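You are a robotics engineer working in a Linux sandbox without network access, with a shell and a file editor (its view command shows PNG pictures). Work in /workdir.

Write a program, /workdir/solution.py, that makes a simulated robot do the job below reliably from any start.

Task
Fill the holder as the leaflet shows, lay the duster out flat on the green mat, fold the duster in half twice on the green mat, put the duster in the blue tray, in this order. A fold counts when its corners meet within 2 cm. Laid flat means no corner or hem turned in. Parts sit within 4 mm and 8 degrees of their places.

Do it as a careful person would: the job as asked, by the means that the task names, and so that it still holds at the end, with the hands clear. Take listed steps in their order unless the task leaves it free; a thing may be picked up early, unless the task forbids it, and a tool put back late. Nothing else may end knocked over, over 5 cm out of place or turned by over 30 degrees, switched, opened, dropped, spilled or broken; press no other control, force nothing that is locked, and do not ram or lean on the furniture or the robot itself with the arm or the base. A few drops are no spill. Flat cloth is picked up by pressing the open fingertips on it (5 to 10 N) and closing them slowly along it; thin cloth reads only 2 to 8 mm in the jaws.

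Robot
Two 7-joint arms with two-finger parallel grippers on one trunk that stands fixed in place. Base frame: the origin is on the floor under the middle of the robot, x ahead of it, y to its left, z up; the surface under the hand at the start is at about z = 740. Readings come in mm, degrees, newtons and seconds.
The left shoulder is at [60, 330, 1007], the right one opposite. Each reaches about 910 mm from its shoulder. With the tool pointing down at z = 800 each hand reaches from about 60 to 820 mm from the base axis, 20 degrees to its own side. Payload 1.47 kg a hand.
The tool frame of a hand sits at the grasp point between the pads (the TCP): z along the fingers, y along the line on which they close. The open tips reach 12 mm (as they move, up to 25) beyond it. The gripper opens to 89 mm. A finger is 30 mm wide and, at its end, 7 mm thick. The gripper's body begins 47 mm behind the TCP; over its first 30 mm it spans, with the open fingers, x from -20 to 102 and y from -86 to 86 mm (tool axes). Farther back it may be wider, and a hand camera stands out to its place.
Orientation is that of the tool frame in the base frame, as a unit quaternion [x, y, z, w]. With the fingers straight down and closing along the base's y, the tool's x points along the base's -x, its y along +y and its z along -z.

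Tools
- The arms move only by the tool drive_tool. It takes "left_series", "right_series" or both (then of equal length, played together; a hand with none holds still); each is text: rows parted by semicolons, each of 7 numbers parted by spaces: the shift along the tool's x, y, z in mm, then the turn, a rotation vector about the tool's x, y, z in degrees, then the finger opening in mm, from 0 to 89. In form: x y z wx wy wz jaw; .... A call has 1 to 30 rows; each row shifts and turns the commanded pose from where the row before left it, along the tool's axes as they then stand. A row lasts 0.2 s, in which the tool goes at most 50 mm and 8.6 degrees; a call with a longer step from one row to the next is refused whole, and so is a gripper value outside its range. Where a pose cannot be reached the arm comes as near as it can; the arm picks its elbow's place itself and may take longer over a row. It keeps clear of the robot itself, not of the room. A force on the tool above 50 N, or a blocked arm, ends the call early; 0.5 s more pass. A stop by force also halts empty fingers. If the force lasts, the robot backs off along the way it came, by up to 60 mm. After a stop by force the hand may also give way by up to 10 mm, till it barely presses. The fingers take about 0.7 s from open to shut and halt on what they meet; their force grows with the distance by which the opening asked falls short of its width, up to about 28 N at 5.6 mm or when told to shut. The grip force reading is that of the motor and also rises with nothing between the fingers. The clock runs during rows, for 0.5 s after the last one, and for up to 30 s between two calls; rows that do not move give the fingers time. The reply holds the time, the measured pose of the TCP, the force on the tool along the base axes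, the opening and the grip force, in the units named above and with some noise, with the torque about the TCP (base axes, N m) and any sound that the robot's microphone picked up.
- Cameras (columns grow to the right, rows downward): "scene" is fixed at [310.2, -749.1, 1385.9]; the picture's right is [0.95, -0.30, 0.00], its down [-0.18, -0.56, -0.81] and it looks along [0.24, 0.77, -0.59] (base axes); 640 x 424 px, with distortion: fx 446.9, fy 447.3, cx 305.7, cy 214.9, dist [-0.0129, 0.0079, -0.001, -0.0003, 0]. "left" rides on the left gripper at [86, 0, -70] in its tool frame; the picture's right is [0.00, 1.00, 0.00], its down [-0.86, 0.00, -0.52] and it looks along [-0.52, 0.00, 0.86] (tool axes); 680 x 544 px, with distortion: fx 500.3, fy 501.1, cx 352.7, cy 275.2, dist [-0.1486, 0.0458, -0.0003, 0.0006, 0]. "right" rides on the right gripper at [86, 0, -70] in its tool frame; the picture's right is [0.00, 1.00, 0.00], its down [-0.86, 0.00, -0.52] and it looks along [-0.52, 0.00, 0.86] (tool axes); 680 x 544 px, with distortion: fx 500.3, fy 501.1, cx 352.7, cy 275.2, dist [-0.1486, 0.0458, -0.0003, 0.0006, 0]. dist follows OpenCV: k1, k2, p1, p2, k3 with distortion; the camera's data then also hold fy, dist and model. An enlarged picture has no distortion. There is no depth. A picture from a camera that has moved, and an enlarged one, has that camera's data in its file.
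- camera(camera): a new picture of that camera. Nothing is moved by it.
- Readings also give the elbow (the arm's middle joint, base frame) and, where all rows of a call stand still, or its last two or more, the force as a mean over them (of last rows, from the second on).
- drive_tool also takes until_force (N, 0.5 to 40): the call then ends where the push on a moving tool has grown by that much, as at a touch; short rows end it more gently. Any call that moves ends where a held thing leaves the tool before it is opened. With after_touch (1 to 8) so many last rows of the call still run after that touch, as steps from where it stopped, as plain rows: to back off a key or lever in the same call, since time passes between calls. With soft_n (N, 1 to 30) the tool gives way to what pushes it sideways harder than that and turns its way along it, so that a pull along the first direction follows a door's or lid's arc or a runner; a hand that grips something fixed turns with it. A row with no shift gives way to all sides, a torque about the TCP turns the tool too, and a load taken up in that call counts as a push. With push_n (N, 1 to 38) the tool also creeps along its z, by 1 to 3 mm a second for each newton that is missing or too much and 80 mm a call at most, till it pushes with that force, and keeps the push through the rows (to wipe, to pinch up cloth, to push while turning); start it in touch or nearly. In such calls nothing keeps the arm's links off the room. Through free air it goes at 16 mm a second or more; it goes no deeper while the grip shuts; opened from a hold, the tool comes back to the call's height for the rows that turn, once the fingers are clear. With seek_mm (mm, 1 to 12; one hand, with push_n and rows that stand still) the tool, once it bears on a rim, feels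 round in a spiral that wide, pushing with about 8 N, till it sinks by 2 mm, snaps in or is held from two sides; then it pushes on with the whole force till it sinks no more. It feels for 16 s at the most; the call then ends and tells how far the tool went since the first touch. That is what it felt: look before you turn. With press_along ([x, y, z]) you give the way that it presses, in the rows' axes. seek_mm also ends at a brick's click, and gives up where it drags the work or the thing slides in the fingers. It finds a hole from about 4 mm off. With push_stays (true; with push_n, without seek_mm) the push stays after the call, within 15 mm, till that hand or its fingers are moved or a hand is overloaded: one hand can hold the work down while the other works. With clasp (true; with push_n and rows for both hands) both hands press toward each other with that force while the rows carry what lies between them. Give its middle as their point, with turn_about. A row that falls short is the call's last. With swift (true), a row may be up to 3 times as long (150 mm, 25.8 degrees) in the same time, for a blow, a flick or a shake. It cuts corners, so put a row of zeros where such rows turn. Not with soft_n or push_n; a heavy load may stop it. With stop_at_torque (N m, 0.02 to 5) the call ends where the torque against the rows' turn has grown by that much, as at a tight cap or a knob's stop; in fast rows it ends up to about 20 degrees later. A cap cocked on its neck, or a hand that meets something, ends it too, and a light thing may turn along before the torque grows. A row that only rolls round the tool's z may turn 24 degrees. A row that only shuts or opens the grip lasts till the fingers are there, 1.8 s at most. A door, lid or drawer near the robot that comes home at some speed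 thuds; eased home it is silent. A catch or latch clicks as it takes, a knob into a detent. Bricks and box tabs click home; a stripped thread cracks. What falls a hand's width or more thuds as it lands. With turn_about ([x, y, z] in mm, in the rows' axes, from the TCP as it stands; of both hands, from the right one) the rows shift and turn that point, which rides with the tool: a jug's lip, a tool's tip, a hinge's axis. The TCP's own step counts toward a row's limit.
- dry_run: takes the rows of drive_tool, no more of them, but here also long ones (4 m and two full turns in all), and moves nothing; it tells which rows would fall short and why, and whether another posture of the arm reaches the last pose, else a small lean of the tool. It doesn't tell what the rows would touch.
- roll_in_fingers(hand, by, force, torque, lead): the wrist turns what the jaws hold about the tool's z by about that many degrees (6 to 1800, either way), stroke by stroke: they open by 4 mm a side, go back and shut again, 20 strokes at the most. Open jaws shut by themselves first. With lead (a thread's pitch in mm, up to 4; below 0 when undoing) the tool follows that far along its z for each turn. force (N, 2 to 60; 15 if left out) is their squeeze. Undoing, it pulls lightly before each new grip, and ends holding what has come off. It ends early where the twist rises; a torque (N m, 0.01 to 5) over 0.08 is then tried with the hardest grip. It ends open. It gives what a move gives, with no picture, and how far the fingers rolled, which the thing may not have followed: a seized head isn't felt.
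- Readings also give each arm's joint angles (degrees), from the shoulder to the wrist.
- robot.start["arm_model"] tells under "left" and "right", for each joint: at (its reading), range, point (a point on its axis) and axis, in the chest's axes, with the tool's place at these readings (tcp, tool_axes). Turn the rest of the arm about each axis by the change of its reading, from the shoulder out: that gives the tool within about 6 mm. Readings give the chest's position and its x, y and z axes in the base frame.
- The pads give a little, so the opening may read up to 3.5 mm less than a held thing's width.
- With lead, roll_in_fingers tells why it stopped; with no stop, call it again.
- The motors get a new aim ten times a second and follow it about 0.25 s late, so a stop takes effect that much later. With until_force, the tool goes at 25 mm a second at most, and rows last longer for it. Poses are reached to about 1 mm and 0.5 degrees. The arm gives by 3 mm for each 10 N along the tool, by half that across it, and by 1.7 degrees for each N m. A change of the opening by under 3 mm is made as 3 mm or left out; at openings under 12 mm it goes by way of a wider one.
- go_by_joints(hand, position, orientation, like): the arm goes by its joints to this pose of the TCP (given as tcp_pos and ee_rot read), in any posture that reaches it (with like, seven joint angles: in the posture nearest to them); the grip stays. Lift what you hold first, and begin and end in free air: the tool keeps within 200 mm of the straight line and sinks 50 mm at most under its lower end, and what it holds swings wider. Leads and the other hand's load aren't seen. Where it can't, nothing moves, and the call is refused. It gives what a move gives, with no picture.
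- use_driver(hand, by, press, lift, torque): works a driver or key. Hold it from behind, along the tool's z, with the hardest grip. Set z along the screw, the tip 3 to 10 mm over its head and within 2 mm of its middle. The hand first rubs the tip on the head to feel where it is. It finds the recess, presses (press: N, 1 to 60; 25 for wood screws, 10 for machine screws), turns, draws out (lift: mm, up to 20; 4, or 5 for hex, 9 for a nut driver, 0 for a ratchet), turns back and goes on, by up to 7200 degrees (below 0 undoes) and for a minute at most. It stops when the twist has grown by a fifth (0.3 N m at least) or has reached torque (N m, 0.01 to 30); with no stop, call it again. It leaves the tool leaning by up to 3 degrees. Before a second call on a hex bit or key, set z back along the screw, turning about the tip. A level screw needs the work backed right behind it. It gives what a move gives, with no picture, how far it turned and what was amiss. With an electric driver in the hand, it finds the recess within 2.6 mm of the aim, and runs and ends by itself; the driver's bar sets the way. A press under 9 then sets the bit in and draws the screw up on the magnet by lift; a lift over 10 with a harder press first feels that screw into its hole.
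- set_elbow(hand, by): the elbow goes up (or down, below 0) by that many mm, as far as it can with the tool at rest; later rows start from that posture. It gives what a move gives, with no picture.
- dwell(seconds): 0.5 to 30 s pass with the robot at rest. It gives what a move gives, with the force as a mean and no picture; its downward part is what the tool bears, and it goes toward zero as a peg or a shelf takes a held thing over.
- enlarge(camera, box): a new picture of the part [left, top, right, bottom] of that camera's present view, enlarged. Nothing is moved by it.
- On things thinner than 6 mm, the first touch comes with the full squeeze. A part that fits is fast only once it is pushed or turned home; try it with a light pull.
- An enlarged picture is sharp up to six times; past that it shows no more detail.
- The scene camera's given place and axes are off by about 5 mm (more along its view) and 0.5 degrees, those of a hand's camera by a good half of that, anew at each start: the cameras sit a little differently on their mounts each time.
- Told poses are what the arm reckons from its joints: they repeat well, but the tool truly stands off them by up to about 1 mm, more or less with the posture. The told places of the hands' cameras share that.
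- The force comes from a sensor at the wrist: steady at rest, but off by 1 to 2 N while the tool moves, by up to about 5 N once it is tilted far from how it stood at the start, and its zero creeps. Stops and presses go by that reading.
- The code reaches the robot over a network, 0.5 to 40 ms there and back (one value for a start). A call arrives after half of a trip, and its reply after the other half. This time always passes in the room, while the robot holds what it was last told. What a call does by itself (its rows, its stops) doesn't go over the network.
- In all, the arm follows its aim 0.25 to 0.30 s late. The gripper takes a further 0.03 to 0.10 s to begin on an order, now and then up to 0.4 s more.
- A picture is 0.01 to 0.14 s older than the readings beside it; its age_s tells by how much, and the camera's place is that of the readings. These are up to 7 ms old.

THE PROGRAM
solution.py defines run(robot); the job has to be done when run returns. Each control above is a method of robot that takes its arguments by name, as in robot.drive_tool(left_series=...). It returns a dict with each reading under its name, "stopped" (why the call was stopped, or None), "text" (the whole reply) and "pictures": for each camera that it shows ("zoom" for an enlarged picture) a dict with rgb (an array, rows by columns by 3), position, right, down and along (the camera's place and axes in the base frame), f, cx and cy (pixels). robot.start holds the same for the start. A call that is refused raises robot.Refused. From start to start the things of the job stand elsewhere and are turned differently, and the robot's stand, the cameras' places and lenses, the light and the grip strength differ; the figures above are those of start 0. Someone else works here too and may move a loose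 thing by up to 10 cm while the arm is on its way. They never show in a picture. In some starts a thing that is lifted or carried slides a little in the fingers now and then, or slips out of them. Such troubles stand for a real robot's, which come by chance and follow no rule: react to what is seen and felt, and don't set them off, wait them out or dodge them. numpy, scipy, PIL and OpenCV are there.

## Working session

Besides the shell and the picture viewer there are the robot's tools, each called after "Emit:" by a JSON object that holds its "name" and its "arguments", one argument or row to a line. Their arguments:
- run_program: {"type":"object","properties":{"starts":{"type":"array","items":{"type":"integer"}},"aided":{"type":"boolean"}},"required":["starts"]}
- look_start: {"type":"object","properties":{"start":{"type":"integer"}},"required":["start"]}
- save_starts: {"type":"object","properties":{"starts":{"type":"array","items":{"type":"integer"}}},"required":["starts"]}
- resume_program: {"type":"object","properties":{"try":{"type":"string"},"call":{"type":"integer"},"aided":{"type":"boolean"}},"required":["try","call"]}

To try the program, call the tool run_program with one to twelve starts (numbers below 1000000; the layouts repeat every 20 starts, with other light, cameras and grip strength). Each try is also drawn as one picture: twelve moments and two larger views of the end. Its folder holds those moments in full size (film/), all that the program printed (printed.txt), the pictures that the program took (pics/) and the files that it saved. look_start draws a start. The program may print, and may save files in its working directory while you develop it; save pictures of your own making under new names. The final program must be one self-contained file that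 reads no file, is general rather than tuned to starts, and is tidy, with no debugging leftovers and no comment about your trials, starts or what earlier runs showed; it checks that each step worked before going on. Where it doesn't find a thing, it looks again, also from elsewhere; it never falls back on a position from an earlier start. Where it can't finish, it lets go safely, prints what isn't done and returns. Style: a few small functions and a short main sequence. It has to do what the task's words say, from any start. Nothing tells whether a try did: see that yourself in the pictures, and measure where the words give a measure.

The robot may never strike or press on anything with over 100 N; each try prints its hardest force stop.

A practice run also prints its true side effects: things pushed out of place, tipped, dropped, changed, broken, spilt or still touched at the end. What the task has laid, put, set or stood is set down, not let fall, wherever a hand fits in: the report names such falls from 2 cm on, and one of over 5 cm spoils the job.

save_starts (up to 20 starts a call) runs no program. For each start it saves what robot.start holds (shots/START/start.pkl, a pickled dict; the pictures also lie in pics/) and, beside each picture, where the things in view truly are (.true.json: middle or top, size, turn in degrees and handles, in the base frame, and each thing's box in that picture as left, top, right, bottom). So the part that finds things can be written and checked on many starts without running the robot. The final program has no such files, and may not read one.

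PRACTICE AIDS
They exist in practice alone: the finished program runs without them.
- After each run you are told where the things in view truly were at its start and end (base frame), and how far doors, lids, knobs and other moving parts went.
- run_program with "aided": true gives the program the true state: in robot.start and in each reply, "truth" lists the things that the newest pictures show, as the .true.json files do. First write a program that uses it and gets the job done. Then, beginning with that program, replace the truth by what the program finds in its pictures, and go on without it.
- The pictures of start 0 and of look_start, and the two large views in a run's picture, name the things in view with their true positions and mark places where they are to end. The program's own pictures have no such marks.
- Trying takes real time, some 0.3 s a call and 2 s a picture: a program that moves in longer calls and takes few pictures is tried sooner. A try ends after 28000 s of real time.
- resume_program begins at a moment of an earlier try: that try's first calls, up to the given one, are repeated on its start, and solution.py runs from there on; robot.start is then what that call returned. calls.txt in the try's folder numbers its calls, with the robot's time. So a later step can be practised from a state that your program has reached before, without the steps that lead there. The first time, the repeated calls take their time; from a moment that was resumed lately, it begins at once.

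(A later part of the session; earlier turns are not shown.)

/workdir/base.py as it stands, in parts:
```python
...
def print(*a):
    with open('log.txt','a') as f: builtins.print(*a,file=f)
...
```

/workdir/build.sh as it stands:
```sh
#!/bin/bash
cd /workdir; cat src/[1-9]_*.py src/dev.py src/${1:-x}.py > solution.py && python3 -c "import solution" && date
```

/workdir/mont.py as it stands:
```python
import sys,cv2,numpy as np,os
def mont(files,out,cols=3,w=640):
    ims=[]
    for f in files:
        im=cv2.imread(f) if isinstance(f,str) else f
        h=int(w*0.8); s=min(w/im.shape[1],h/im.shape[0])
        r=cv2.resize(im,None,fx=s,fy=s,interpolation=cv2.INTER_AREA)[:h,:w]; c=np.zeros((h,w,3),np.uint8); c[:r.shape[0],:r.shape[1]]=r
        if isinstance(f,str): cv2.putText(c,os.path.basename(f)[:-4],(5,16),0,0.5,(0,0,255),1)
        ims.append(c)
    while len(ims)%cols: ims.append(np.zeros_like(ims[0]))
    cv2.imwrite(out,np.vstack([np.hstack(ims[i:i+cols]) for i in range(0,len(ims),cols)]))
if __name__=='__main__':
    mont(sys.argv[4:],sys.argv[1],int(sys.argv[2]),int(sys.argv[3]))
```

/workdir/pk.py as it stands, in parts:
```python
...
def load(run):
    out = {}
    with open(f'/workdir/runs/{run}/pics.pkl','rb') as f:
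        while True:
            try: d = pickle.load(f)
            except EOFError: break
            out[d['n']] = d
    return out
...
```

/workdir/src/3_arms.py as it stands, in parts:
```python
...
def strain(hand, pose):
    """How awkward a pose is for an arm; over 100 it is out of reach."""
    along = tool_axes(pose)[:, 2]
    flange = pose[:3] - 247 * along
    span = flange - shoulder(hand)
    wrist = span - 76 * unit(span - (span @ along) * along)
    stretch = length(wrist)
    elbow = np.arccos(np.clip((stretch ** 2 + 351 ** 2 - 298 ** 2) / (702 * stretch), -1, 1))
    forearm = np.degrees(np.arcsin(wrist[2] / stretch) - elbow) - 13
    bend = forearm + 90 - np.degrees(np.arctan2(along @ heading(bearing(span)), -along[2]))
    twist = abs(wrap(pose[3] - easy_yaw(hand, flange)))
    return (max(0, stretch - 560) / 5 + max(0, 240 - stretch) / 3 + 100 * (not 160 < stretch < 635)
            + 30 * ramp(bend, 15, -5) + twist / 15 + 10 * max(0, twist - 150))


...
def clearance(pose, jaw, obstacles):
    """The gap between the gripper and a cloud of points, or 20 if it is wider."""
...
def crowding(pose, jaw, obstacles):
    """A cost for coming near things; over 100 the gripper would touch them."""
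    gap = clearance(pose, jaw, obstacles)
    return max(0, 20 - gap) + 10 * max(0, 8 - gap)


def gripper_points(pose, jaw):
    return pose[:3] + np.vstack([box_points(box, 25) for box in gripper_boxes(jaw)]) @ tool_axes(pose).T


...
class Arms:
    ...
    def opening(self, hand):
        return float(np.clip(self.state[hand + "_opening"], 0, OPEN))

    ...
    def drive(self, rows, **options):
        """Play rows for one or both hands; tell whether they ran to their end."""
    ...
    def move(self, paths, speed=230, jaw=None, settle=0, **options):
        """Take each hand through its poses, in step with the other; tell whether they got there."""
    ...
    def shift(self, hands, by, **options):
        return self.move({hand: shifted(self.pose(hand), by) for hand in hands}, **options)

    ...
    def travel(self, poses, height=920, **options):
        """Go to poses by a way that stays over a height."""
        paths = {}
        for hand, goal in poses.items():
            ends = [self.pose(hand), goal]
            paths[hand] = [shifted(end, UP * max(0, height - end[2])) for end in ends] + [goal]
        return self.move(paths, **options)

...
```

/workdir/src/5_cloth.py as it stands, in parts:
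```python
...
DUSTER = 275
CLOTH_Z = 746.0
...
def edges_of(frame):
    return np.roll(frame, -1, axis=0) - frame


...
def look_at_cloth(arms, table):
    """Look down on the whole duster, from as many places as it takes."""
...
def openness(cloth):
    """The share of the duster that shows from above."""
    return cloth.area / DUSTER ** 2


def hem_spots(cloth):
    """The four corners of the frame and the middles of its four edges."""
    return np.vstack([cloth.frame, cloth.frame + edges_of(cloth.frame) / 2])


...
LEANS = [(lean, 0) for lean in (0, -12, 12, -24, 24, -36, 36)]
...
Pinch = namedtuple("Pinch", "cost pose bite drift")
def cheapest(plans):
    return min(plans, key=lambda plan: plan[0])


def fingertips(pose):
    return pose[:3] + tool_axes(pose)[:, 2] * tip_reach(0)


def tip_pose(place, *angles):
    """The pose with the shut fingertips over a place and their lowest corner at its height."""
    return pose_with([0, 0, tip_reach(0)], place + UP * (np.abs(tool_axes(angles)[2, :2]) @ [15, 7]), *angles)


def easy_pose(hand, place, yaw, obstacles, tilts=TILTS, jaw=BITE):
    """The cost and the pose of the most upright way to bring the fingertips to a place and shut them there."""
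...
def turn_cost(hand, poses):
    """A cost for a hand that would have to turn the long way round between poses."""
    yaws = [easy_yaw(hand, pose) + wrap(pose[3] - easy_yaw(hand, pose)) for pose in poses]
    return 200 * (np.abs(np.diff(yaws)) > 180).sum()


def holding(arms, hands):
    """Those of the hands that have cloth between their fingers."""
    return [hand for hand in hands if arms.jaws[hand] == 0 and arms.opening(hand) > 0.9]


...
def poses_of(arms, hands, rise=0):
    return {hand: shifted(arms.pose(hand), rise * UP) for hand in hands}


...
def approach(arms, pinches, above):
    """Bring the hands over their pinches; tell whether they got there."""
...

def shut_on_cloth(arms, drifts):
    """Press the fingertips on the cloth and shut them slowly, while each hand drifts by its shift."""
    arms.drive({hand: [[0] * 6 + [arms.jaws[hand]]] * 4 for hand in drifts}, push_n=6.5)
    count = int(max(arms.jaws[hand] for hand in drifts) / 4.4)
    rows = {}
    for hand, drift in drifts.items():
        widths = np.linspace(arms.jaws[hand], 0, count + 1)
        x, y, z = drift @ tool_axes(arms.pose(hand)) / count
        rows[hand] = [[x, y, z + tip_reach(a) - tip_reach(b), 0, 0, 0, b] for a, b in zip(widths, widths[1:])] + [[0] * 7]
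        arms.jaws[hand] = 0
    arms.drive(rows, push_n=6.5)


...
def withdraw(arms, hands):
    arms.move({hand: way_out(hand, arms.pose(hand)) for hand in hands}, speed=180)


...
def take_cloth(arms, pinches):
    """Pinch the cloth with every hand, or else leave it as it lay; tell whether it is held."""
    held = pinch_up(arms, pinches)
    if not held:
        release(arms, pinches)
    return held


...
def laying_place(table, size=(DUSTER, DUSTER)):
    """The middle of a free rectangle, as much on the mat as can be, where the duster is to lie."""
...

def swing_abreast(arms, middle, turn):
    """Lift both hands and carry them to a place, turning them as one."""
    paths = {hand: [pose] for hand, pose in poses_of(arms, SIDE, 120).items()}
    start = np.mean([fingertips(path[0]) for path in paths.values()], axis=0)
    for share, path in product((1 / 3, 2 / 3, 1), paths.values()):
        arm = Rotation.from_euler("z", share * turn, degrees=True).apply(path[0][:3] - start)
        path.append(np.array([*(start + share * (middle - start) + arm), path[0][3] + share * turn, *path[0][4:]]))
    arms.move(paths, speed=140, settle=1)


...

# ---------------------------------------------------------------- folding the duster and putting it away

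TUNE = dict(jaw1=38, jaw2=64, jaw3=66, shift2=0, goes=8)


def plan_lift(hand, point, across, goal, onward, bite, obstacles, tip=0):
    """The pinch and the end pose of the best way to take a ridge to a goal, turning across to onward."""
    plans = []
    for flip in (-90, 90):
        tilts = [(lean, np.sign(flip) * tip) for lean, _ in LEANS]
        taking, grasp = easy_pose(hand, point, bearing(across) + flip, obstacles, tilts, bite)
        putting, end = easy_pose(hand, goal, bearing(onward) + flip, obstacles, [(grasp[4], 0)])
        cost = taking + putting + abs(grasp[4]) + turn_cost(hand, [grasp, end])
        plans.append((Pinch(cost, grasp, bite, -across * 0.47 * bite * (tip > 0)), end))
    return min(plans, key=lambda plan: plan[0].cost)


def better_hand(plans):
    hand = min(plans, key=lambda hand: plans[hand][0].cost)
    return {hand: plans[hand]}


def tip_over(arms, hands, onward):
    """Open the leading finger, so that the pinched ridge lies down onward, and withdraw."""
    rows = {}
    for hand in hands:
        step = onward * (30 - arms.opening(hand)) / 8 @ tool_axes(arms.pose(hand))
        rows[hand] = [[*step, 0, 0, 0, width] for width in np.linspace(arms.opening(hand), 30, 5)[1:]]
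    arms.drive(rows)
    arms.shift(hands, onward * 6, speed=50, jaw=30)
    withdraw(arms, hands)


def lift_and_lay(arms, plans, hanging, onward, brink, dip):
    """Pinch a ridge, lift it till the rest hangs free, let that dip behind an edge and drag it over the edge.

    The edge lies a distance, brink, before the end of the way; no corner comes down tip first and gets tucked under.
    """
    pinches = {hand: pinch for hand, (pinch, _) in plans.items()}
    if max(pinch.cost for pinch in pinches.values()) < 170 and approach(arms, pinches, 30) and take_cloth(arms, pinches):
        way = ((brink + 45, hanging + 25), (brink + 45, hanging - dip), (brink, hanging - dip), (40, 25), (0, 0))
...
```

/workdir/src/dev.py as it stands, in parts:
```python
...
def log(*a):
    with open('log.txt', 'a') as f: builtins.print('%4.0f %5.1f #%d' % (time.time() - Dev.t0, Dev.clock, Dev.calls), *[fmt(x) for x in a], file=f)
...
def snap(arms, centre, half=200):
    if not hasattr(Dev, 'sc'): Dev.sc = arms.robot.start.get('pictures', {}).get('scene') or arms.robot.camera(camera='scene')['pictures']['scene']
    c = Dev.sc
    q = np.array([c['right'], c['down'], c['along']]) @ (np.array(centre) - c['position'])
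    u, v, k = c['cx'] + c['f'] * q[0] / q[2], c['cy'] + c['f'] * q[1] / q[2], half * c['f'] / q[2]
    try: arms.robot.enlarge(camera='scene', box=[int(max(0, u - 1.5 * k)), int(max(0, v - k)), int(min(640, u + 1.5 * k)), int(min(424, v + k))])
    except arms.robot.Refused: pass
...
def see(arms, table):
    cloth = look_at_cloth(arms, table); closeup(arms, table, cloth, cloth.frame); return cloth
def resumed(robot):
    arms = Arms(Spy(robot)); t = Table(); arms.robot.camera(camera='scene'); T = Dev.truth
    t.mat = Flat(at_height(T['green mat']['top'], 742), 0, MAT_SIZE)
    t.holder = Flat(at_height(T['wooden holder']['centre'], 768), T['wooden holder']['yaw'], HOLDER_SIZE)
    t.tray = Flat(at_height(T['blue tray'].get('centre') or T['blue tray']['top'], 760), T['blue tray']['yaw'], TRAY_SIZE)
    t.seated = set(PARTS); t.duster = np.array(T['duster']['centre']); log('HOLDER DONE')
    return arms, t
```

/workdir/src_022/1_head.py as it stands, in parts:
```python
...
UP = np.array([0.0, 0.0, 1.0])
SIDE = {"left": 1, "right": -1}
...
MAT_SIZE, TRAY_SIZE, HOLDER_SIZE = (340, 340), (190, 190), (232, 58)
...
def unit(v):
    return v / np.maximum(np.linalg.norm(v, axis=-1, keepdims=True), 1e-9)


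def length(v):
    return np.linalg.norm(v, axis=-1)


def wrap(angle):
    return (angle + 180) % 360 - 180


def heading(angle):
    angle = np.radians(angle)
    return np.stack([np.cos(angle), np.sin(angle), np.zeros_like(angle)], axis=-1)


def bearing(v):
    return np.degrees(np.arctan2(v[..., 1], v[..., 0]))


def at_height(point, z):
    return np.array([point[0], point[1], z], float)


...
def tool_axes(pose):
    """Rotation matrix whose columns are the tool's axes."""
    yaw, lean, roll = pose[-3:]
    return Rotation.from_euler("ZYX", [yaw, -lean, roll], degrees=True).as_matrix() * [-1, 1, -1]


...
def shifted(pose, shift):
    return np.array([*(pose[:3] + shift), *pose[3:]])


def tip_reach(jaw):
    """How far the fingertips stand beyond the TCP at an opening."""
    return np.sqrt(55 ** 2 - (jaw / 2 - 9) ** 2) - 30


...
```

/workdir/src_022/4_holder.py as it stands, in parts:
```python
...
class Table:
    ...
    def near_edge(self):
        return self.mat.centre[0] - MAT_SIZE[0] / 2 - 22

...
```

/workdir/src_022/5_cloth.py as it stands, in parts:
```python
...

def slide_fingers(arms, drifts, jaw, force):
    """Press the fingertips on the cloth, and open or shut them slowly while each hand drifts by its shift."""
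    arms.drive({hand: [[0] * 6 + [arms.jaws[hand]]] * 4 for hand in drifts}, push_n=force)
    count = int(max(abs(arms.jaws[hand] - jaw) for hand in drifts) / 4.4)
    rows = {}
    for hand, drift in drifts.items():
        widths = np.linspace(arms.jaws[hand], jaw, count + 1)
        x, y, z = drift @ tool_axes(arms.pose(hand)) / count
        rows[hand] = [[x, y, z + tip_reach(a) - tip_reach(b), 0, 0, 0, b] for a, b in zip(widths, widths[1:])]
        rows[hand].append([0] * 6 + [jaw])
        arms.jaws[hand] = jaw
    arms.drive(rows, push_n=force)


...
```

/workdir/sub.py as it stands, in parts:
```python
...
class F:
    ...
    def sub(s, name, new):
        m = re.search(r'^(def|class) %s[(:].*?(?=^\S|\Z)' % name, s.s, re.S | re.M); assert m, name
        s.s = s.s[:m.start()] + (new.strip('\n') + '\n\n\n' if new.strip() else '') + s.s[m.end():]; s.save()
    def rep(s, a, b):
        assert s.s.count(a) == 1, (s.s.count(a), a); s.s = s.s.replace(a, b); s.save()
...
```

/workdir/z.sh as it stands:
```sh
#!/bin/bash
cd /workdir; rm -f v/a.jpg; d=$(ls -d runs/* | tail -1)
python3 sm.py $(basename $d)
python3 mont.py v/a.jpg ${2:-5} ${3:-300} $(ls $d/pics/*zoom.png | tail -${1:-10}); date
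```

```bash
cd /workdir && python3 -c "
import pickle
s=pickle.load(open('shots/0/start.pkl','rb'))
for h in ('left',):
    m=s['arm_model'][h]
    print(m if not isinstance(m,dict) else {k:(v if k!='joints' else [(j['range'],j['point']) for j in v]) for k,v in m.items()})
"; cat t9.py | head -30; python3 - <<'E'
import sys; sys.argv=['x']
import json,glob
for s in range(20):
    T={}
    for f in glob.glob(f'/workdir/shots/{s}/pics/*.true.json'):
        d=json.load(open(f)); d=d if isinstance(d,list) else d.get('things',d)
        for t in d: T[t['name']]=t
    g=lambda n:[round(v) for v in (T[n].get('centre') or T[n]['top'])[:2]]+[round(T[n].get('yaw',0))]
    print(s,g('green mat'),g('blue tray'),g('wooden holder'))
E
```

```text
{'at': [105.49, -33.23, -85.85, 104.96, -33.78, 79.66, -152.7], 'range': [[-175.0, 175.0], [-116.0, 118.0], [-175.0, 175.0], [-3.0, 181.0], [-175.0, 175.0], [-95.0, 178.0], [-175.0, 175.0]], 'point': [[60.0, 330.0, 0.0], [60.0, 330.0, 0.0], [102.9, 484.7, 245.1], [152.5, 467.7, 247.2], [482.1, 346.6, 249.8], [482.1, 346.6, 249.8], [549.9, 311.8, 152.9]], 'axis': [[0.0, 0.0, -1.0], [0.9637, -0.2671, 0.0], [-0.1464, -0.5281, -0.8365], [0.2926, 0.7846, -0.5466], [-0.8752, 0.4501, 0.1775], [0.4574, 0.8892, 0.0007], [-0.0021, 0.0003, 1.0]], 'slides': [False, False, False, False, False, False, False], 'tcp': [550.2, 311.7, 3.1], 'tool_axes': [[-1.0, -0.0014, -0.0021], [-0.0014, 1.0, -0.0003], [0.0021, -0.0003, -1.0]]}
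import numpy as np, solution as S, t6, cv2, pk
S.log=lambda *a: None
def table(s):
    T = t6.layout(s); t = S.Table()
    t.mat = S.Flat(S.at_height(T['green mat']['centre'],742), 0, S.MAT_SIZE)
    t.holder = S.Flat(S.at_height(T['wooden holder']['centre'],768), T['wooden holder']['yaw'], S.HOLDER_SIZE)
    t.tray = S.Flat(S.at_height(T['blue tray']['centre'],760), T['blue tray']['yaw'], S.TRAY_SIZE)
    t.seated=set(S.PARTS); return t
if __name__=='__main__':
  ims=[]
  for s in range(20):
    t=table(s); p=S.laying_place(t); im=np.full((560,760,3),255,np.uint8)
    def px(q): q=np.array(q)-t.mat.centre; return np.stack([300-q[...,1],370-q[...,0]],-1).astype(np.int32)
    for f,c in ((t.mat,(60,160,90)),(t.tray,(90,120,230)),(S.Flat(p,0,(270,270)),(230,200,30)),(t.holder,(170,140,90))): cv2.fillConvexPoly(im,px(S.corners_of(f)),c)
    for part in S.PARTS: cv2.circle(im,tuple(px(t.hole(part)).tolist()),part.radius,(part.height*2,0,0),-1)
    cv2.putText(im,f'{s}: {t.mat.centre[0]:.0f},{t.mat.centre[1]:.0f}',(10,50),0,1.6,(0,0,0),3); cv2.rectangle(im,(0,0),(759,559),(0,0,0),2); ims.append(im)
  pk.sheet(ims,5,300,'v/a.jpg')
0 [547, 2, -90] [491, -302, -92] [735, 40, -109]
1 [447, 2, -90] [372, -184, -180] [645, -175, -85]
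2 [497, -148, -90] [496, -435, -102] [712, -310, 84]
3 [497, -48, -90] [574, -269, -175] [716, -7, -84]
4 [447, 52, -90] [418, -242, -96] [714, -63, -91]
5 [497, -148, -90] [455, -442, -84] [708, -115, -90]
6 [497, -48, -90] [456, -364, -91] [690, -190, 118]
7 [397, -98, -90] [430, -371, -89] [558, 95, -83]
8 [447, 2, -90] [525, -292, -85] [639, 128, 120]
9 [547, 52, -90] [523, -245, -90] [745, -141, 102]
10 [547, 52, -90] [521, -259, -94] [657, 242, 91]
11 [447, -98, -90] [433, -379, -88] [635, -68, 79]
12 [547, -98, -90] [505, -395, -89] [727, 61, 67]
13 [397, 52, -90] [347, -249, -84] [580, -41, 47]
14 [447, -48, -90] [408, -331, -80] [630, -93, 108]
15 [497, -98, -90] [496, -398, -92] [692, -232, 95]
16 [547, -48, -90] [548, -347, -84] [763, -71, -88]
17 [547, -48, -90] [595, -349, -89] [768, -71, -86]
18 [497, -98, -90] [525, -395, -98] [718, -214, -79]
19 [397, -48, -90] [409, -337, -93] [577, -64, 78]
```

```bash
cd /workdir && cp -r src src_027 && cat sub.py && python3 - <<'E'
s=open('/workdir/src/5_cloth.py').read()
k=s.index('# ---------------------------------------------------------------- folding the duster')
s=s[:k]+'''# ---------------------------------------------------------------- folding the duster and putting it away

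TUNE = dict(jaw1=38, jaw2=56, jaw3=84, shift2=0, goes=8, inset2=23, low2=9, push2=0, turn3=0)


def plan_fold(table, ends, bite, goal):
    """The cost, the grasps at both ends of a line, and the turn that brings the hands abreast at a goal."""
    obstacles, plans = table.obstacles(), [(np.inf, None, 0)]
    brink = np.array([table.near_edge() - 45, goal[1], 830])
    for order, flips in product((ends, ends[::-1]), product((0, 180), repeat=2)):
        line = bearing(order[0] - order[1])
        turn = wrap(90 - line)
        for lean in range(0, 40, 3) if abs(turn) < 120 else ():
            grasps = {hand: tip_pose(place, line + flip, side * (lean if flip else -lean), 0)
                      for (hand, side), place, flip in zip(SIDE.items(), order, flips)}
            if clearance(grasps["left"], bite, gripper_points(grasps["right"], bite)) > 13:
                stages = [grasps, carried(grasps, brink, turn), carried(grasps, goal, turn)]
                cost = lean + sum(turn_cost(hand, [stage[hand] for stage in stages])
                                  + max(strain(hand, stage[hand]) + crowding(stage[hand], bite, obstacles) for stage in stages)
                                  for hand in SIDE)
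                plans.append((cost, grasps, turn))
    return cheapest(plans)


def tip_over(arms, hands, onward, push):
    """Open the leading finger, so that the pinched ridge lies down onward, and withdraw."""
    rows = {}
    for hand in hands:
        step = onward * (30 - arms.opening(hand)) / 8 @ tool_axes(arms.pose(hand))
        rows[hand] = [[*step, 0, 0, 0, width] for width in np.linspace(arms.opening(hand), 30, 5)[1:]]
    arms.drive(rows)
    arms.shift(hands, onward * push, speed=50, jaw=30)
    withdraw(arms, hands)


def fold(arms, table, ends, inset, bite, low, push):
    """Lift the duster by both ends of its middle line, and lay it down halved, with the fold at the far side.

    It hangs in front of the table first and is dragged in over the edge, so that no corner gets tucked under.
    """
    line, hanging = ends[0] - ends[1], (DUSTER - bite) / 2
    table.duster = laying_place(table, (DUSTER / 2, length(line)))
    goal = table.duster + [hanging - DUSTER / 4, 0, low]
    cost, grasps, turn = plan_fold(table, ends + np.outer([-inset, inset], unit(line)), bite, goal)
    pinches = {hand: Pinch(cost, pose, bite, np.zeros(3)) for hand, pose in grasps.items()}
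    if cost < 250 and approach(arms, pinches, 30) and take_cloth(arms, pinches):
        brink = goal[0] - table.near_edge()
        swing_abreast(arms, goal + [-brink - 45, 0, hanging + 35], turn, hanging + 20)
        way = [carried(grasps, goal + [-back, 0, up], turn)
               for back, up in ((brink + 45, hanging - 40), (brink, hanging - 40), (40, 25), (0, 0))]
        if not arms.move({hand: [poses[hand] for poses in way] for hand in SIDE}, speed=90) and holding(arms, SIDE):
            arms.move(way[-1], speed=90)
        tip_over(arms, SIDE, heading(0), push)


def fold_first(arms, table, cloth):
    fold(arms, table, hem_spots(cloth)[[4, 6]], 16, TUNE["jaw1"], 3, 6)


def fold_second(arms, table, cloth):
    fold(arms, table, hem_spots(cloth)[[5, 7]], TUNE["inset2"], TUNE["jaw2"], TUNE["low2"], TUNE["push2"])


def put_away(arms, table, cloth):
    """Gather the folded duster across its middle, carry it to the tray and draw it flat again there."""
    obstacles, bite, plans = table.obstacles(), TUNE["jaw3"], []
    table.duster = at_height(table.tray.centre, CLOTH_Z + 3)
    for hand, flip, turn in product(SIDE, (0, 180), range(0, 360, 90)):
        yaw = bearing(edges_of(cloth.frame)[3]) + TUNE["turn3"] + flip
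        taking, grasp = easy_pose(hand, cloth.frame.mean(axis=0), yaw, obstacles, LEANS[:1], bite)
        putting, end = easy_pose(hand, table.duster, table.tray.yaw + turn, obstacles, LEANS[:1], bite)
        plans.append((taking + putting + abs(wrap(end[3] - yaw)) / 9 + turn_cost(hand, [grasp, end]), hand, grasp, end))
    cost, hand, grasp, end = cheapest(plans)
    pinches = {hand: Pinch(cost, grasp, bite, np.zeros(3))}
    if cost < 200 and approach(arms, pinches, 30) and take_cloth(arms, pinches):
        arms.travel({hand: shifted(end, 70 * UP)}, end[2] + 70, speed=100, settle=1)
        snap(arms, fingertips(arms.pose(hand)), 80)
        arms.move({hand: shifted(end, -12 * UP)}, speed=25, until_force=3)
        slide_fingers(arms, {hand: np.zeros(3)}, bite)
        withdraw(arms, [hand])
'''
open('/workdir/src/5_cloth.py','w').write(s)
from sub import F
f=F('5_cloth.py')
f.sub('shut_on_cloth','''def slide_fingers(arms, drifts, jaw=0):
    """Press the fingertips on the cloth and bring them slowly to an opening, while each hand drifts by its shift."""
    arms.drive({hand: [[0] * 6 + [arms.jaws[hand]]] * 4 for hand in drifts}, push_n=6.5)
    count = int(max(abs(arms.opening(hand) - jaw) for hand in drifts) / 4.4)
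    rows = {}
    for hand, drift in drifts.items():
        widths = np.linspace(arms.opening(hand), jaw, count + 1)
        x, y, z = drift @ tool_axes(arms.pose(hand)) / count
        rows[hand] = [[x, y, z + tip_reach(a) - tip_reach(b), 0, 0, 0, b] for a, b in zip(widths, widths[1:])]
        rows[hand].append([0] * 6 + [jaw])
        arms.jaws[hand] = jaw
    arms.drive(rows, push_n=6.5)
''')
f.rep('shut_on_cloth(arms','slide_fingers(arms')
f.sub('swing_abreast','''def carried(poses, middle, turn):
    """The poses of both hands, turned as one and brought to where their fingertips have a given middle."""
    start = np.mean([fingertips(pose) for pose in poses.values()], axis=0)
    rotation = Rotation.from_euler("z", turn, degrees=True)
    return {hand: np.array([*(middle + rotation.apply(pose[:3] - start)), pose[3] + turn, *pose[4:]])
            for hand, pose in poses.items()}


def swing_abreast(arms, middle, turn, rise=120):
    """Lift both hands and carry them to a place, turning them as one."""
    lifted = poses_of(arms, SIDE, rise)
    start = np.mean([fingertips(pose) for pose in lifted.values()], axis=0)
    way = [carried(lifted, start + share * (middle - start), share * turn) for share in np.linspace(0, 1, 7)]
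    arms.move({hand: [poses[hand] for poses in way] for hand in SIDE}, speed=140, settle=1)
''')
g=F('3_arms.py'); g.rep('twist - 150','twist - 158')
E
cat > src/y.py <<'E'
def run(robot):
    arms, table = resumed(robot)
    try:
        cloth = look_at_cloth(arms, table)
        steps = (fold_first, fold_second, put_away)[0 if openness(cloth) > .7 else 1 if openness(cloth) > .4 else 2:]
        for step in steps:
            step(arms, table, cloth); cloth = see(arms, table); snap(arms, table.duster, 80)
    except Exception:
        import traceback; log(traceback.format_exc()[-600:])
    log('DONE')
_sw = swing_abreast
def swing_abreast(arms, middle, *a):
    _sw(arms, middle, *a); snap(arms, middle - 50 * UP, 110)
E
./build.sh y; cat > t15.py <<'E'
import numpy as np, solution as S, t9, time
for s in range(20):
    t=t9.table(s); t0=time.time()
    p0=S.laying_place(t); p1=S.laying_place(t,(137,275)); p2=S.laying_place(t,(137,139))
    c1,g1,u1=S.plan_fold(t,p0+np.array([[0,122,0],[0,-122,0]]),38,p1+[50,0,3])
    c2,g2,u2=S.plan_fold(t,p1+np.array([[46,0,0],[-46,0,0]]),56,p2+[41,0,9])
    print(s,(p0-t.mat.centre)[:2],(p1-t.mat.centre)[:2],(p2-t.mat.centre)[:2],round(c1),[g[3:5].round().tolist() for g in g1.values()],round(c2),[g[3:5].round().tolist() for g in g2.values()],u2,round(time.time()-t0,1))
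E
python3 t15.py
```

```text
import re
class F:
    def __init__(s, p): s.p = '/workdir/src/' + p; s.s = open(s.p).read()
    def sub(s, name, new):
        m = re.search(r'^(def|class) %s[(:].*?(?=^\S|\Z)' % name, s.s, re.S | re.M); assert m, name
        s.s = s.s[:m.start()] + (new.strip('\n') + '\n\n\n' if new.strip() else '') + s.s[m.end():]; s.save()
    def rep(s, a, b):
        assert s.s.count(a) == 1, (s.s.count(a), a); s.s = s.s.replace(a, b); s.save()
    def save(s): open(s.p, 'w').write(s.s)
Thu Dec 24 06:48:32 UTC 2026
0 [-30.  -5.] [-10.   0.] [-10.   0.] 9 [[90.0, 0.0], [270.0, 0.0]] 377 [[0.0, -24.0], [0.0, 24.0]] 90.0 0.9
1 [-25.  65.] [ 0. 65.] [ 0. 20.] 34 [[90.0, 0.0], [270.0, 0.0]] 187 [[180.0, 24.0], [180.0, -24.0]] 90.0 0.8
2 [-15.   5.] [0. 5.] [0. 0.] 34 [[90.0, 0.0], [270.0, 0.0]] 171 [[180.0, -24.0], [180.0, 24.0]] -90.0 1.2
3 [-25.  35.] [-25.  25.] [0. 0.] 15 [[90.0, 0.0], [270.0, 0.0]] 66 [[180.0, 24.0], [180.0, -24.0]] 90.0 1.2
4 [0. 0.] [0. 0.] [0. 0.] 31 [[90.0, 0.0], [270.0, 0.0]] 189 [[180.0, 24.0], [180.0, -24.0]] 90.0 0.7
5 [-20.   0.] [0. 0.] [0. 0.] 34 [[90.0, 0.0], [270.0, 0.0]] 171 [[180.0, -24.0], [180.0, 24.0]] -90.0 0.7
6 [-35. -10.] [-20.   5.] [-20.  -5.] 19 [[90.0, 0.0], [270.0, 0.0]] 65 [[180.0, -24.0], [180.0, 24.0]] -90.0 0.8
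7 [-25.   5.] [0. 0.] [0. 0.] 147 [[90.0, 0.0], [270.0, 0.0]] 206 [[180.0, -24.0], [180.0, 24.0]] -90.0 0.8
8 [-25. -15.] [0. 0.] [0. 0.] 29 [[90.0, 0.0], [270.0, 0.0]] 86 [[180.0, 24.0], [180.0, -24.0]] 90.0 0.8
9 [-25.   0.] [0. 0.] [0. 0.] 9 [[90.0, 0.0], [270.0, 0.0]] 46 [[180.0, 24.0], [180.0, -24.0]] 90.0 0.8
10 [ 10. -75.] [-50.   0.] [-50.  -5.] 57 [[90.0, 0.0], [270.0, 0.0]] 48 [[180.0, 24.0], [180.0, -24.0]] 90.0 0.8
11 [-25.  -5.] [0. 0.] [0. 0.] 139 [[90.0, 0.0], [270.0, 0.0]] 306 [[180.0, -24.0], [180.0, 24.0]] -90.0 0.8
12 [-40.  20.] [-25.   5.] [-25.   0.] 15 [[90.0, 0.0], [270.0, 0.0]] 50 [[180.0, -24.0], [180.0, 24.0]] -90.0 0.8
13 [-35.  25.] [-40.  15.] [0. 0.] 141 [[90.0, 0.0], [270.0, 0.0]] 209 [[180.0, 24.0], [180.0, -24.0]] 90.0 0.8
14 [-35.  10.] [-15.   5.] [-15.   0.] 29 [[90.0, 0.0], [270.0, 0.0]] 340 [[180.0, -24.0], [180.0, 24.0]] -90.0 0.9
15 [-25.  -5.] [0. 0.] [0. 0.] 28 [[90.0, 0.0], [270.0, 0.0]] 169 [[180.0, -24.0], [180.0, 24.0]] -90.0 0.9
16 [-20.   0.] [0. 0.] [0. 0.] 9 [[90.0, 0.0], [270.0, 0.0]] 73 [[180.0, -24.0], [180.0, 24.0]] -90.0 0.7
17 [-20.   0.] [0. 0.] [0. 0.] 9 [[90.0, 0.0], [270.0, 0.0]] 55 [[180.0, -24.0], [180.0, 24.0]] -90.0 0.7
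18 [-25.   5.] [0. 0.] [0. 0.] 28 [[90.0, 0.0], [270.0, 0.0]] 174 [[180.0, -24.0], [180.0, 24.0]] -90.0 0.8
19 [-25.   5.] [-5.  0.] [0. 0.] 141 [[90.0, 0.0], [270.0, 0.0]] 255 [[180.0, -24.0], [180.0, 24.0]] -90.0 0.8
```

Emit:
{"name": "resume_program", "arguments": {
  "try": "026_start44",
  "call": 191,
  "aided": true
}}

```text
start 44: the program ran to its end; ended at 432 s after 52 calls; force stops 0; side effects: none; picture: runs/028_start44/film.png
truly, at the start (base frame, mm): wooden holder middle [714.0, -63.0, 753.0], turned -91.0 degrees; spray bottle middle [408.0, -44.0, 799.0], turned 8.0 degrees; glue stick middle [516.0, -1.0, 786.0], turned 122.0 degrees; grease pot middle [472.0, 84.0, 766.0], turned 133.0 degrees; oil bottle middle [512.0, -69.0, 791.0], turned 103.0 degrees; nozzle tube middle [342.0, 30.0, 774.0], turned -104.0 degrees; duster middle [462.0, 377.0, 758.0], its own corners [[560.0, 432.0, 741.0], [527.0, 371.0, 775.0], [385.0, 333.0, 741.0], [382.0, 424.0, 755.0]], 23% lying open; green mat top [447.0, 52.0, 742.0], turned -90.0 degrees; blue tray top [418.0, -242.0, 744.0], turned -96.0 degrees; blue tray middle [418.0, -242.0, 751.0], turned -96.0 degrees; leaflet middle [868.0, 36.0, 873.0], turned -89.0 degrees
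truly, at the end (base frame, mm): wooden holder middle [714.0, -63.0, 753.0], turned -91.0 degrees; spray bottle middle [717.0, 29.0, 806.0], turned 38.0 degrees; glue stick middle [716.0, -17.0, 793.0], turned 162.0 degrees; grease pot middle [715.0, -65.0, 773.0], turned 122.0 degrees; oil bottle middle [712.0, -119.0, 798.0], turned 143.0 degrees; nozzle tube middle [711.0, -160.0, 781.0], turned -71.0 degrees; duster middle [423.0, -220.0, 753.0], its own corners [[356.0, -292.0, 754.0], [381.0, -300.0, 745.0], [348.0, -154.0, 756.0], [349.0, -165.0, 754.0]], 28% lying open; green mat top [447.0, 52.0, 742.0], turned -90.0 degrees; blue tray top [418.0, -242.0, 744.0], turned -96.0 degrees; blue tray middle [418.0, -242.0, 751.0], turned -96.0 degrees
```

```bash
cd /workdir && ./z.sh 9 5 380
```

```text
== 028_start44 pokes 0 seats 0 ups 0 stops 0 notes 0; end 312s
100 #4 p1 f[4,7,6,2,-2,-4,-4,0] own[[-3,-7,11 4,-6,5 0,5,0 -5,0,10]]
(2.3 2.3) 245>fold_first 51 #19 p2 d[2,6,5,2] e[138,282,139,282] GAP[[6,-1,14],[4,-12,0]]
(3.9 4.4) 95>fold_second 26 #35 p3 d[4,4,7,3] e[143,140,145,141] GAP 24 [[8,-9,3],[21,-10,5],[11,-3,16]]
>put_away 29 #50 p4 d[17,1,42,67] e[138,188,183,188] GAP 150 [[-25,8,9],[-32,135,9],[-33,146,11]]
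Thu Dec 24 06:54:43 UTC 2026
```

View /workdir/v/a.jpg

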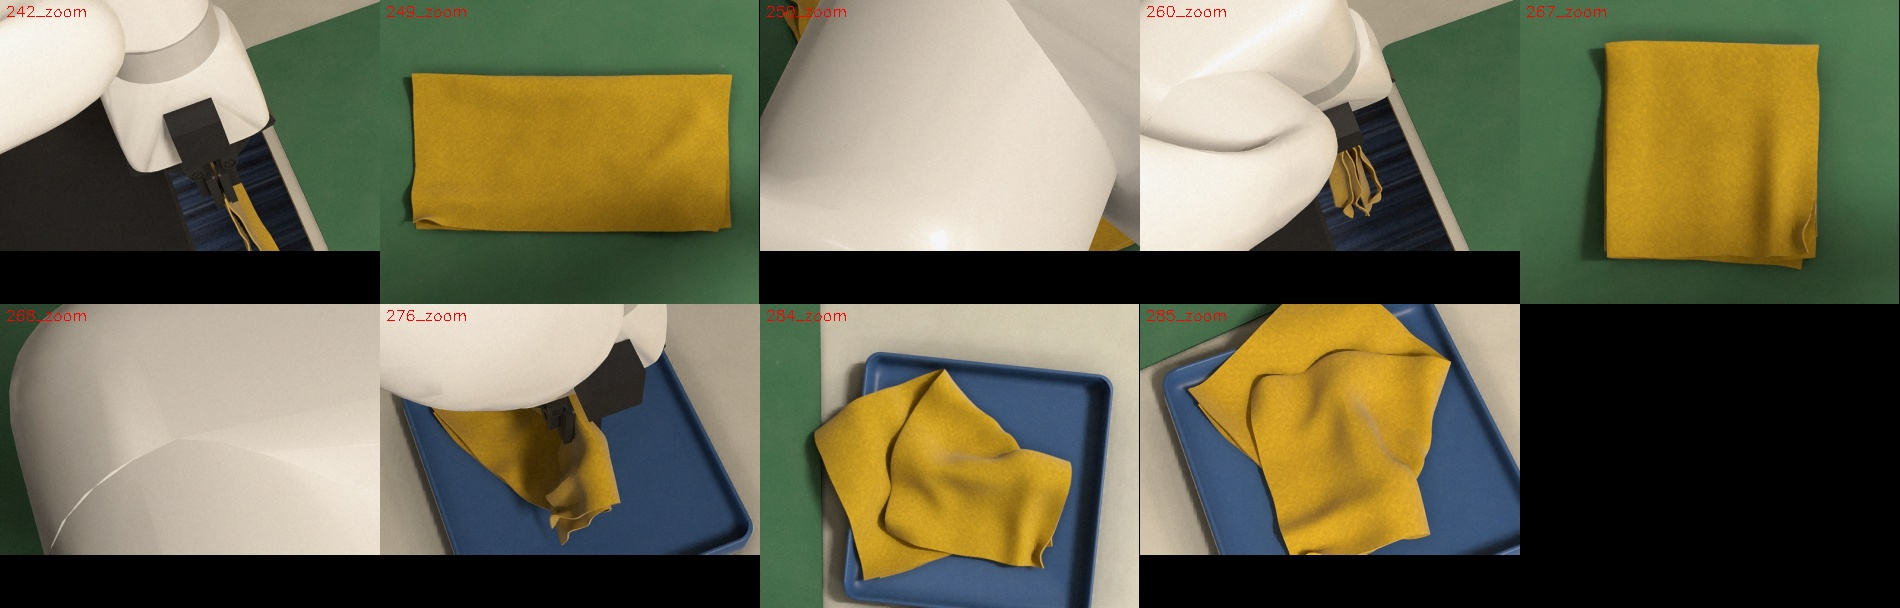

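```bash
cd /workdir && grep -A14 ">> put_away" runs/028_start44/log.txt | cut -c1-130 | grep mv; grep -n "camera\|enlarge" runs/028_start44/calls.txt | tail -12 | cut -d: -f2 | tr '\n' ';'; python3 - <<'E'
from sub import F
f=F('5_cloth.py')
f.sub('put_away','''def put_away(arms, table, cloth):
    """Scoop up the folded duster by all its loose hems, so that it cannot fall open, and lay it in the tray."""
    obstacles, bite, plans, k = table.obstacles(), TUNE["jaw3"], [], TUNE["side3"]
    edge = unit(edges_of(cloth.frame)[k])
    outward = np.cross(edge, UP)
    point = hem_spots(cloth)[4 + k] + TUNE["along3"] * edge - outward * (bite / 2 - 10)
    hanging = DUSTER / 2 - bite + 14
    for hand, flip, turn in product(SIDE, (-90, 90), range(0, 360, 90)):
        onward = heading(table.tray.yaw + turn)
        taking, grasp = easy_pose(hand, point, bearing(outward) + flip, obstacles, [(0, np.sign(flip) * 6)], bite)
        goal = at_height(table.tray.centre, CLOTH_Z + 7) + onward * (hanging - DUSTER / 4 + 10)
        putting, end = easy_pose(hand, goal, bearing(onward) + flip, obstacles, LEANS[:1], 30)
        cost = taking + putting + abs(wrap(end[3] - grasp[3])) + turn_cost(hand, [grasp, end])
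        plans.append((cost, hand, grasp, end, onward))
    cost, hand, grasp, end, onward = cheapest(plans)
    pinches = {hand: Pinch(cost, grasp, bite, -outward * 0.47 * bite)}
    if cost < 200 and approach(arms, pinches, 30) and take_cloth(arms, pinches):
        table.duster = table.tray.centre
        peek(arms, hand)
        arms.move({hand: [shifted(grasp, UP * hanging * 0.8 - outward * (bite / 2 + hanging * 0.4)),
                          shifted(grasp, UP * (hanging + 55) - outward * hanging),
                          shifted(end, UP * (hanging + 50) - onward * hanging)]}, speed=90, settle=1)
        peek(arms, hand)
        arms.move({hand: [shifted(end, UP * (hanging + 5) - onward * (hanging + 5)),
                          shifted(end, UP * hanging * 0.7 - onward * hanging * 0.4), end]}, speed=90)
        peek(arms, hand)
        tip_over(arms, [hand], onward, 0)
''')
f.rep('jaw3=84','jaw3=52, side3=1, along3=25')
E
cat >> src/dev.py <<'E'
def peek(arms, hand):
    arms.robot.enlarge(camera=hand, box=[130, 150, 570, 543]); snap(arms, fingertips(arms.pose(hand)) - 30 * UP, 80)
E
sed -i 's/; snap(arms, table.duster, 80)//' src/y.py; sed -i 's/^    except Exception:/        arms.travel({h: arms.rest_pose(h) + [0, 250, 0, 0, 0, 0] for h in SIDE}); snap(arms, table.duster, 70)\n    except Exception:/' src/y.py; ./build.sh y
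```

```text
 209 400.1 #38   mv l [430.4,400.1,1058.9,180.0,-15.2,-0.1] F [0.4,0.1,0.0] w 88.90 q [18,-36,-24,135,-14,63,2]
 209 400.1 #38   mv r [446.0,53.5,800.9,-91.6,0.2,0.0] F [0.0,-0.2,-0.4] w 84.00 q [30,28,15,110,-10,44,-37]
 213 402.9 #39   mv r [448.8,52.6,761.1,-91.6,-0.0,0.0] F [-0.1,0.5,0.9] w 84.00 q [31,32,14,110,-12,39,-36] until_force
 213 402.9 #39   mv touch
 218 404.2 #40   mv r [448.8,52.8,760.0,-91.6,-0.2,-0.0] F [-0.9,-0.4,6.4] w 84.80 q [31,32,14,110,-12,38,-36] push_n
 247 411.2 #41   mv r [451.9,53.2,770.8,-91.9,-0.3,0.6] F [2.0,-0.9,6.6] w 11.20 q [31,31,14,110,-12,39,-35] push_n
 253 412.1 #42   mv r [448.9,52.6,784.0,-91.5,-0.0,0.2] F [0.2,-0.2,-0.4] w 10.90 q [30,30,15,110,-11,42,-36]
 269 416.5 #43   mv r [418.3,-241.6,842.4,-95.8,-0.2,-0.1] F [-0.1,-0.1,-0.4] w 10.90 q [9,-7,5,148,1,40,-71]
 282 420.3 #45   mv r [418.5,-241.6,775.2,-96.3,-0.2,-0.1] F [0.3,-0.2,0.9] w 9.90 q [8,4,5,150,0,26,-70] until_force
 282 420.3 #45   mv touch
 287 421.6 #46   mv r [418.4,-242.0,773.8,-96.3,-0.2,-0.1] F [-1.0,0.3,6.3] w 9.90 q [8,4,5,150,0,26,-70] push_n
 302 426.0 #47   mv r [418.5,-241.8,759.8,-96.2,-0.2,0.3] F [-0.6,-0.1,5.7] w 85.50 q [8,7,5,150,-1,23,-69] push_n
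204 342.6 s enlarge;210 355.3 s camera;211 355.7 s enlarge;212 355.8 s enlarge;220 382.4 s enlarge;226 395.9 s camera;227 396.3 s enlarge;228 396.3 s enlarge;235 416.5 s enlarge;241 431.8 s camera;242 432.2 s enlarge;243 432.3 s enlarge;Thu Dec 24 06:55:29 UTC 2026
```

Emit:
{"name": "resume_program", "arguments": {
  "try": "028_start44",
  "call": 226,
  "aided": true
}}

```text
start 44: the program ran to its end; ended at 430 s after 26 calls; force stops 0; side effects: none; picture: runs/029_start44/film.png
truly, at the start (base frame, mm): wooden holder middle [714.0, -63.0, 753.0], turned -91.0 degrees; spray bottle middle [408.0, -44.0, 799.0], turned 8.0 degrees; glue stick middle [516.0, -1.0, 786.0], turned 122.0 degrees; grease pot middle [472.0, 84.0, 766.0], turned 133.0 degrees; oil bottle middle [512.0, -69.0, 791.0], turned 103.0 degrees; nozzle tube middle [342.0, 30.0, 774.0], turned -104.0 degrees; duster middle [462.0, 377.0, 758.0], its own corners [[560.0, 432.0, 741.0], [527.0, 371.0, 775.0], [385.0, 333.0, 741.0], [382.0, 424.0, 755.0]], 23% lying open; green mat top [447.0, 52.0, 742.0], turned -90.0 degrees; blue tray top [418.0, -242.0, 744.0], turned -96.0 degrees; blue tray middle [418.0, -242.0, 751.0], turned -96.0 degrees; leaflet middle [868.0, 36.0, 873.0], turned -89.0 degrees
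truly, at the end (base frame, mm): wooden holder middle [714.0, -63.0, 753.0], turned -91.0 degrees; spray bottle middle [717.0, 29.0, 806.0], turned 38.0 degrees; glue stick middle [716.0, -17.0, 793.0], turned 162.0 degrees; grease pot middle [715.0, -65.0, 773.0], turned 122.0 degrees; oil bottle middle [712.0, -119.0, 798.0], turned 143.0 degrees; nozzle tube middle [711.0, -160.0, 781.0], turned -71.0 degrees; duster middle [432.0, -220.0, 754.0], its own corners [[357.0, -273.0, 772.0], [347.0, -272.0, 755.0], [354.0, -268.0, 745.0], [390.0, -177.0, 745.0]], 24% lying open; green mat top [447.0, 52.0, 742.0], turned -90.0 degrees; blue tray top [418.0, -242.0, 744.0], turned -96.0 degrees; blue tray middle [418.0, -242.0, 751.0], turned -96.0 degrees
```

```bash
cd /workdir && ./z.sh 8 4 450; grep -A22 ">> put_away" $(ls -d runs/* | tail -1)/log.txt | cut -c1-90 | grep "mv r"
```

```text
== 029_start44 pokes 0 seats 0 ups 0 stops 0 notes 0; end 320s
26 (7.5)  ->put_away 25 #23 p2 d[21,42,3,15] e[150,160,138,158] GAP 105 [[-36,-91,0],[-43,-95,10],[-33,-96,27]]
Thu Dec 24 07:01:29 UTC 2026
 240 402.4 #5   mv r [387.3,28.7,801.3,-93.1,0.1,5.6] F [0.2,0.2,-0.3] w 52.00 q [30,17,19
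 245 404.7 #6   mv r [387.9,27.7,767.8,-92.8,-0.1,6.2] F [0.2,-0.4,0.7] w 52.00 q [32,21,1
 250 406.1 #7   mv r [388.3,27.8,767.5,-92.4,-0.1,6.0] F [-1.7,-2.4,6.9] w 52.50 q [32,22,
 261 409.1 #8   mv r [412.4,27.9,769.5,-93.0,-0.4,6.6] F [-1.9,0.9,6.0] w 8.80 q [30,23,16
 264 410.0 #9   mv r [412.3,25.4,783.4,-93.1,-0.3,6.4] F [0.0,0.2,-0.4] w 7.50 q [30,21,17
 288 415.8 #13   mv r [478.0,-247.1,928.1,-96.0,0.1,-0.2] F [0.2,0.0,-0.7] w 7.50 q [5,-6,
 302 418.8 #16   mv r [377.7,-237.7,777.6,-96.0,0.2,-0.2] F [0.1,-0.3,-0.2] w 7.50 q [8,-2
 308 420.3 #19   mv r [366.6,-237.0,777.6,-95.8,0.2,-0.2] F [0.1,0.1,-0.5] w 29.60 q [8,-4
 310 421.1 #20   mv r [366.8,-236.8,777.5,-95.7,0.3,-0.2] F [0.3,0.1,-0.6] w 29.60 q [8,-4
 312 423.0 #21   mv r [366.0,-347.5,899.6,-95.8,0.0,-0.2] F [-0.1,-0.2,-0.3] w 29.60 q [2,
 315 426.8 #22   mv r [323.8,-241.4,1105.5,-179.9,-31.3,-0.1] F [0.8,0.8,-0.1] w 88.90 q [
 319 430.0 #25   mv r [429.0,-150.7,1059.5,179.9,-15.1,0.1] F [0.3,0.3,-0.2] w 88.90 q [-2
```

View /workdir/v/a.jpg

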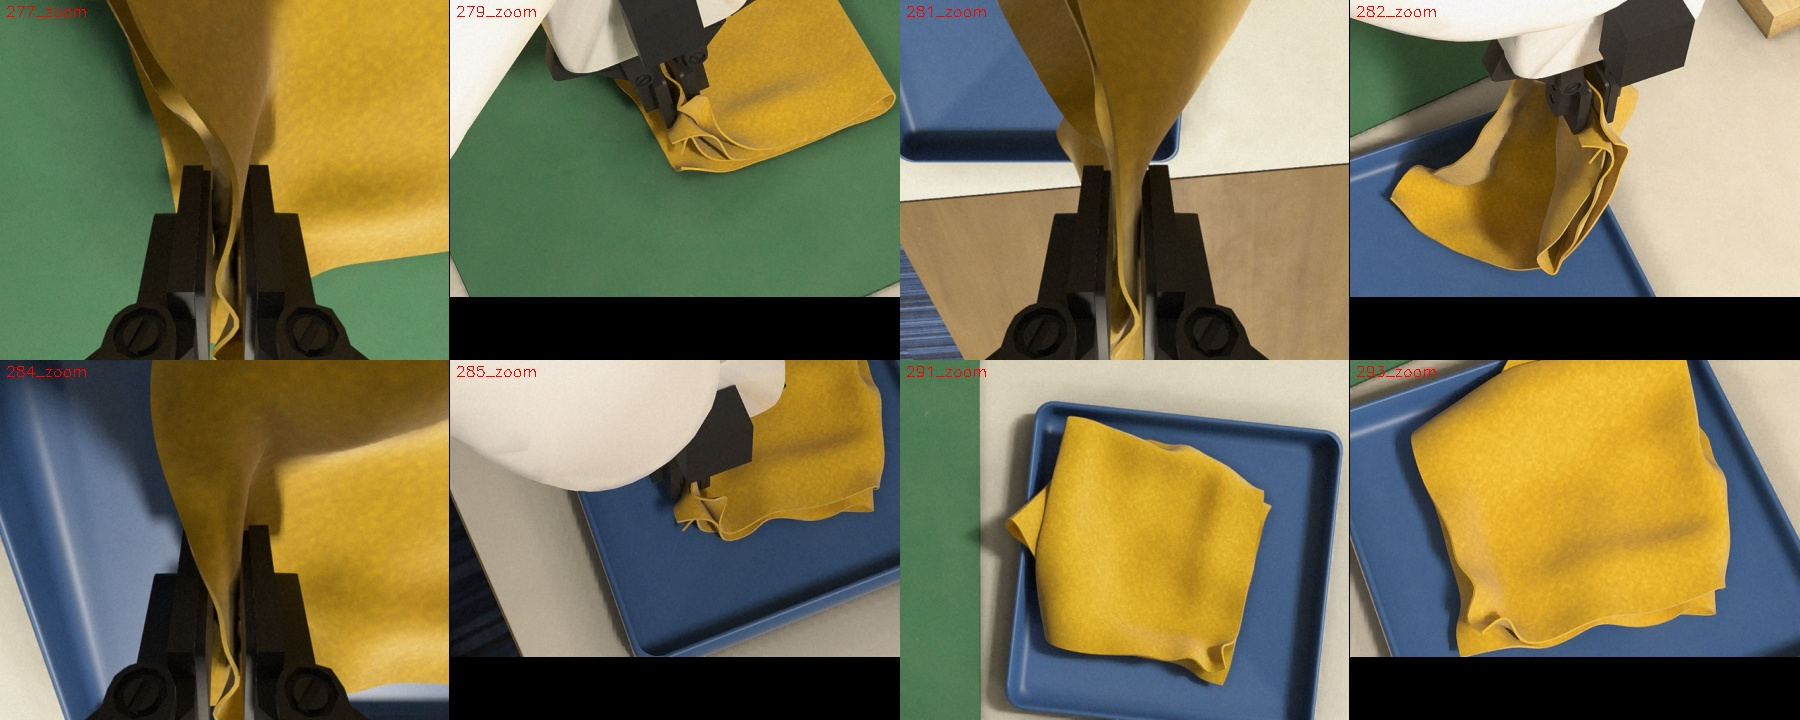

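```bash
cd /workdir && python3 - <<'E'
from sub import F
f=F('5_cloth.py')
f.sub('put_away','''def put_away(arms, table, cloth):
    """Take the folded duster by its fold and tow it over the rim into the tray."""
    obstacles, bite, plans, hand = table.obstacles(), TUNE["jaw3"], [], "right"
    outward = np.cross(unit(edges_of(cloth.frame)[3]), UP)
    point = hem_spots(cloth)[7] - outward * (bite / 2 - 10)
    hanging = DUSTER / 2 - 25
    onward = heading((table.tray.yaw + 45) % 90 - 45 - TUNE["turn3"])
    goal = at_height(table.tray.centre, CLOTH_Z + 9) + onward * (hanging - DUSTER / 4 + 4)
    for flip in (-90, 90):
        taking, grasp = easy_pose(hand, point, bearing(outward) + flip, obstacles, [(0, np.sign(flip) * 6)], bite)
        putting, end = easy_pose(hand, goal, bearing(onward) + flip, obstacles, LEANS[:1], 30)
        plans.append((taking + putting + turn_cost(hand, [grasp, end]), grasp, end))
    cost, grasp, end = cheapest(plans)
    pinches = {hand: Pinch(cost, grasp, bite, -outward * 0.47 * bite)}
    if cost < 200 and approach(arms, pinches, 30) and take_cloth(arms, pinches):
        table.duster = table.tray.centre
        peek(arms, hand)
        brink = (goal - table.tray.centre) @ onward + TRAY_SIZE[0] / 2
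        if TUNE["turn3"]:
            start = fingertips(arms.pose(hand)) + 10 * UP
            path = [tip_pose(start + 40 * (heading(bearing(outward) + 90 - turn) - heading(bearing(outward) + 90)), grasp[3] - turn, 0, 0) for turn in (30, 60, 80)]
            arms.move({hand: path + [shifted(end, UP * 35 - onward * (brink + 20))]}, speed=70)
        else:
            edge = goal[0] - table.near_edge()
            arms.move({hand: [shifted(grasp, UP * hanging * 0.8 - outward * (bite / 2 + hanging * 0.2)),
                              shifted(grasp, UP * (hanging + 60) - outward * hanging * 0.6),
                              shifted(end, UP * (hanging + 60) - onward * (edge + 45)),
                              shifted(end, UP * (hanging - 40) - onward * (edge + 45)),
                              shifted(end, UP * (hanging - 50) - onward * brink)]}, speed=90)
        peek(arms, hand)
        arms.move({hand: [shifted(end, UP * 35 - onward * (brink - 50)), shifted(end, UP * 15 - onward * 25), end]}, speed=70)
        peek(arms, hand)
        tip_over(arms, [hand], onward, 0)
''')
f.rep('jaw3=52','jaw3=46'); f.rep('turn3=0','turn3=90')
E
./build.sh y
```

```text
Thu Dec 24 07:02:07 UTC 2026
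```

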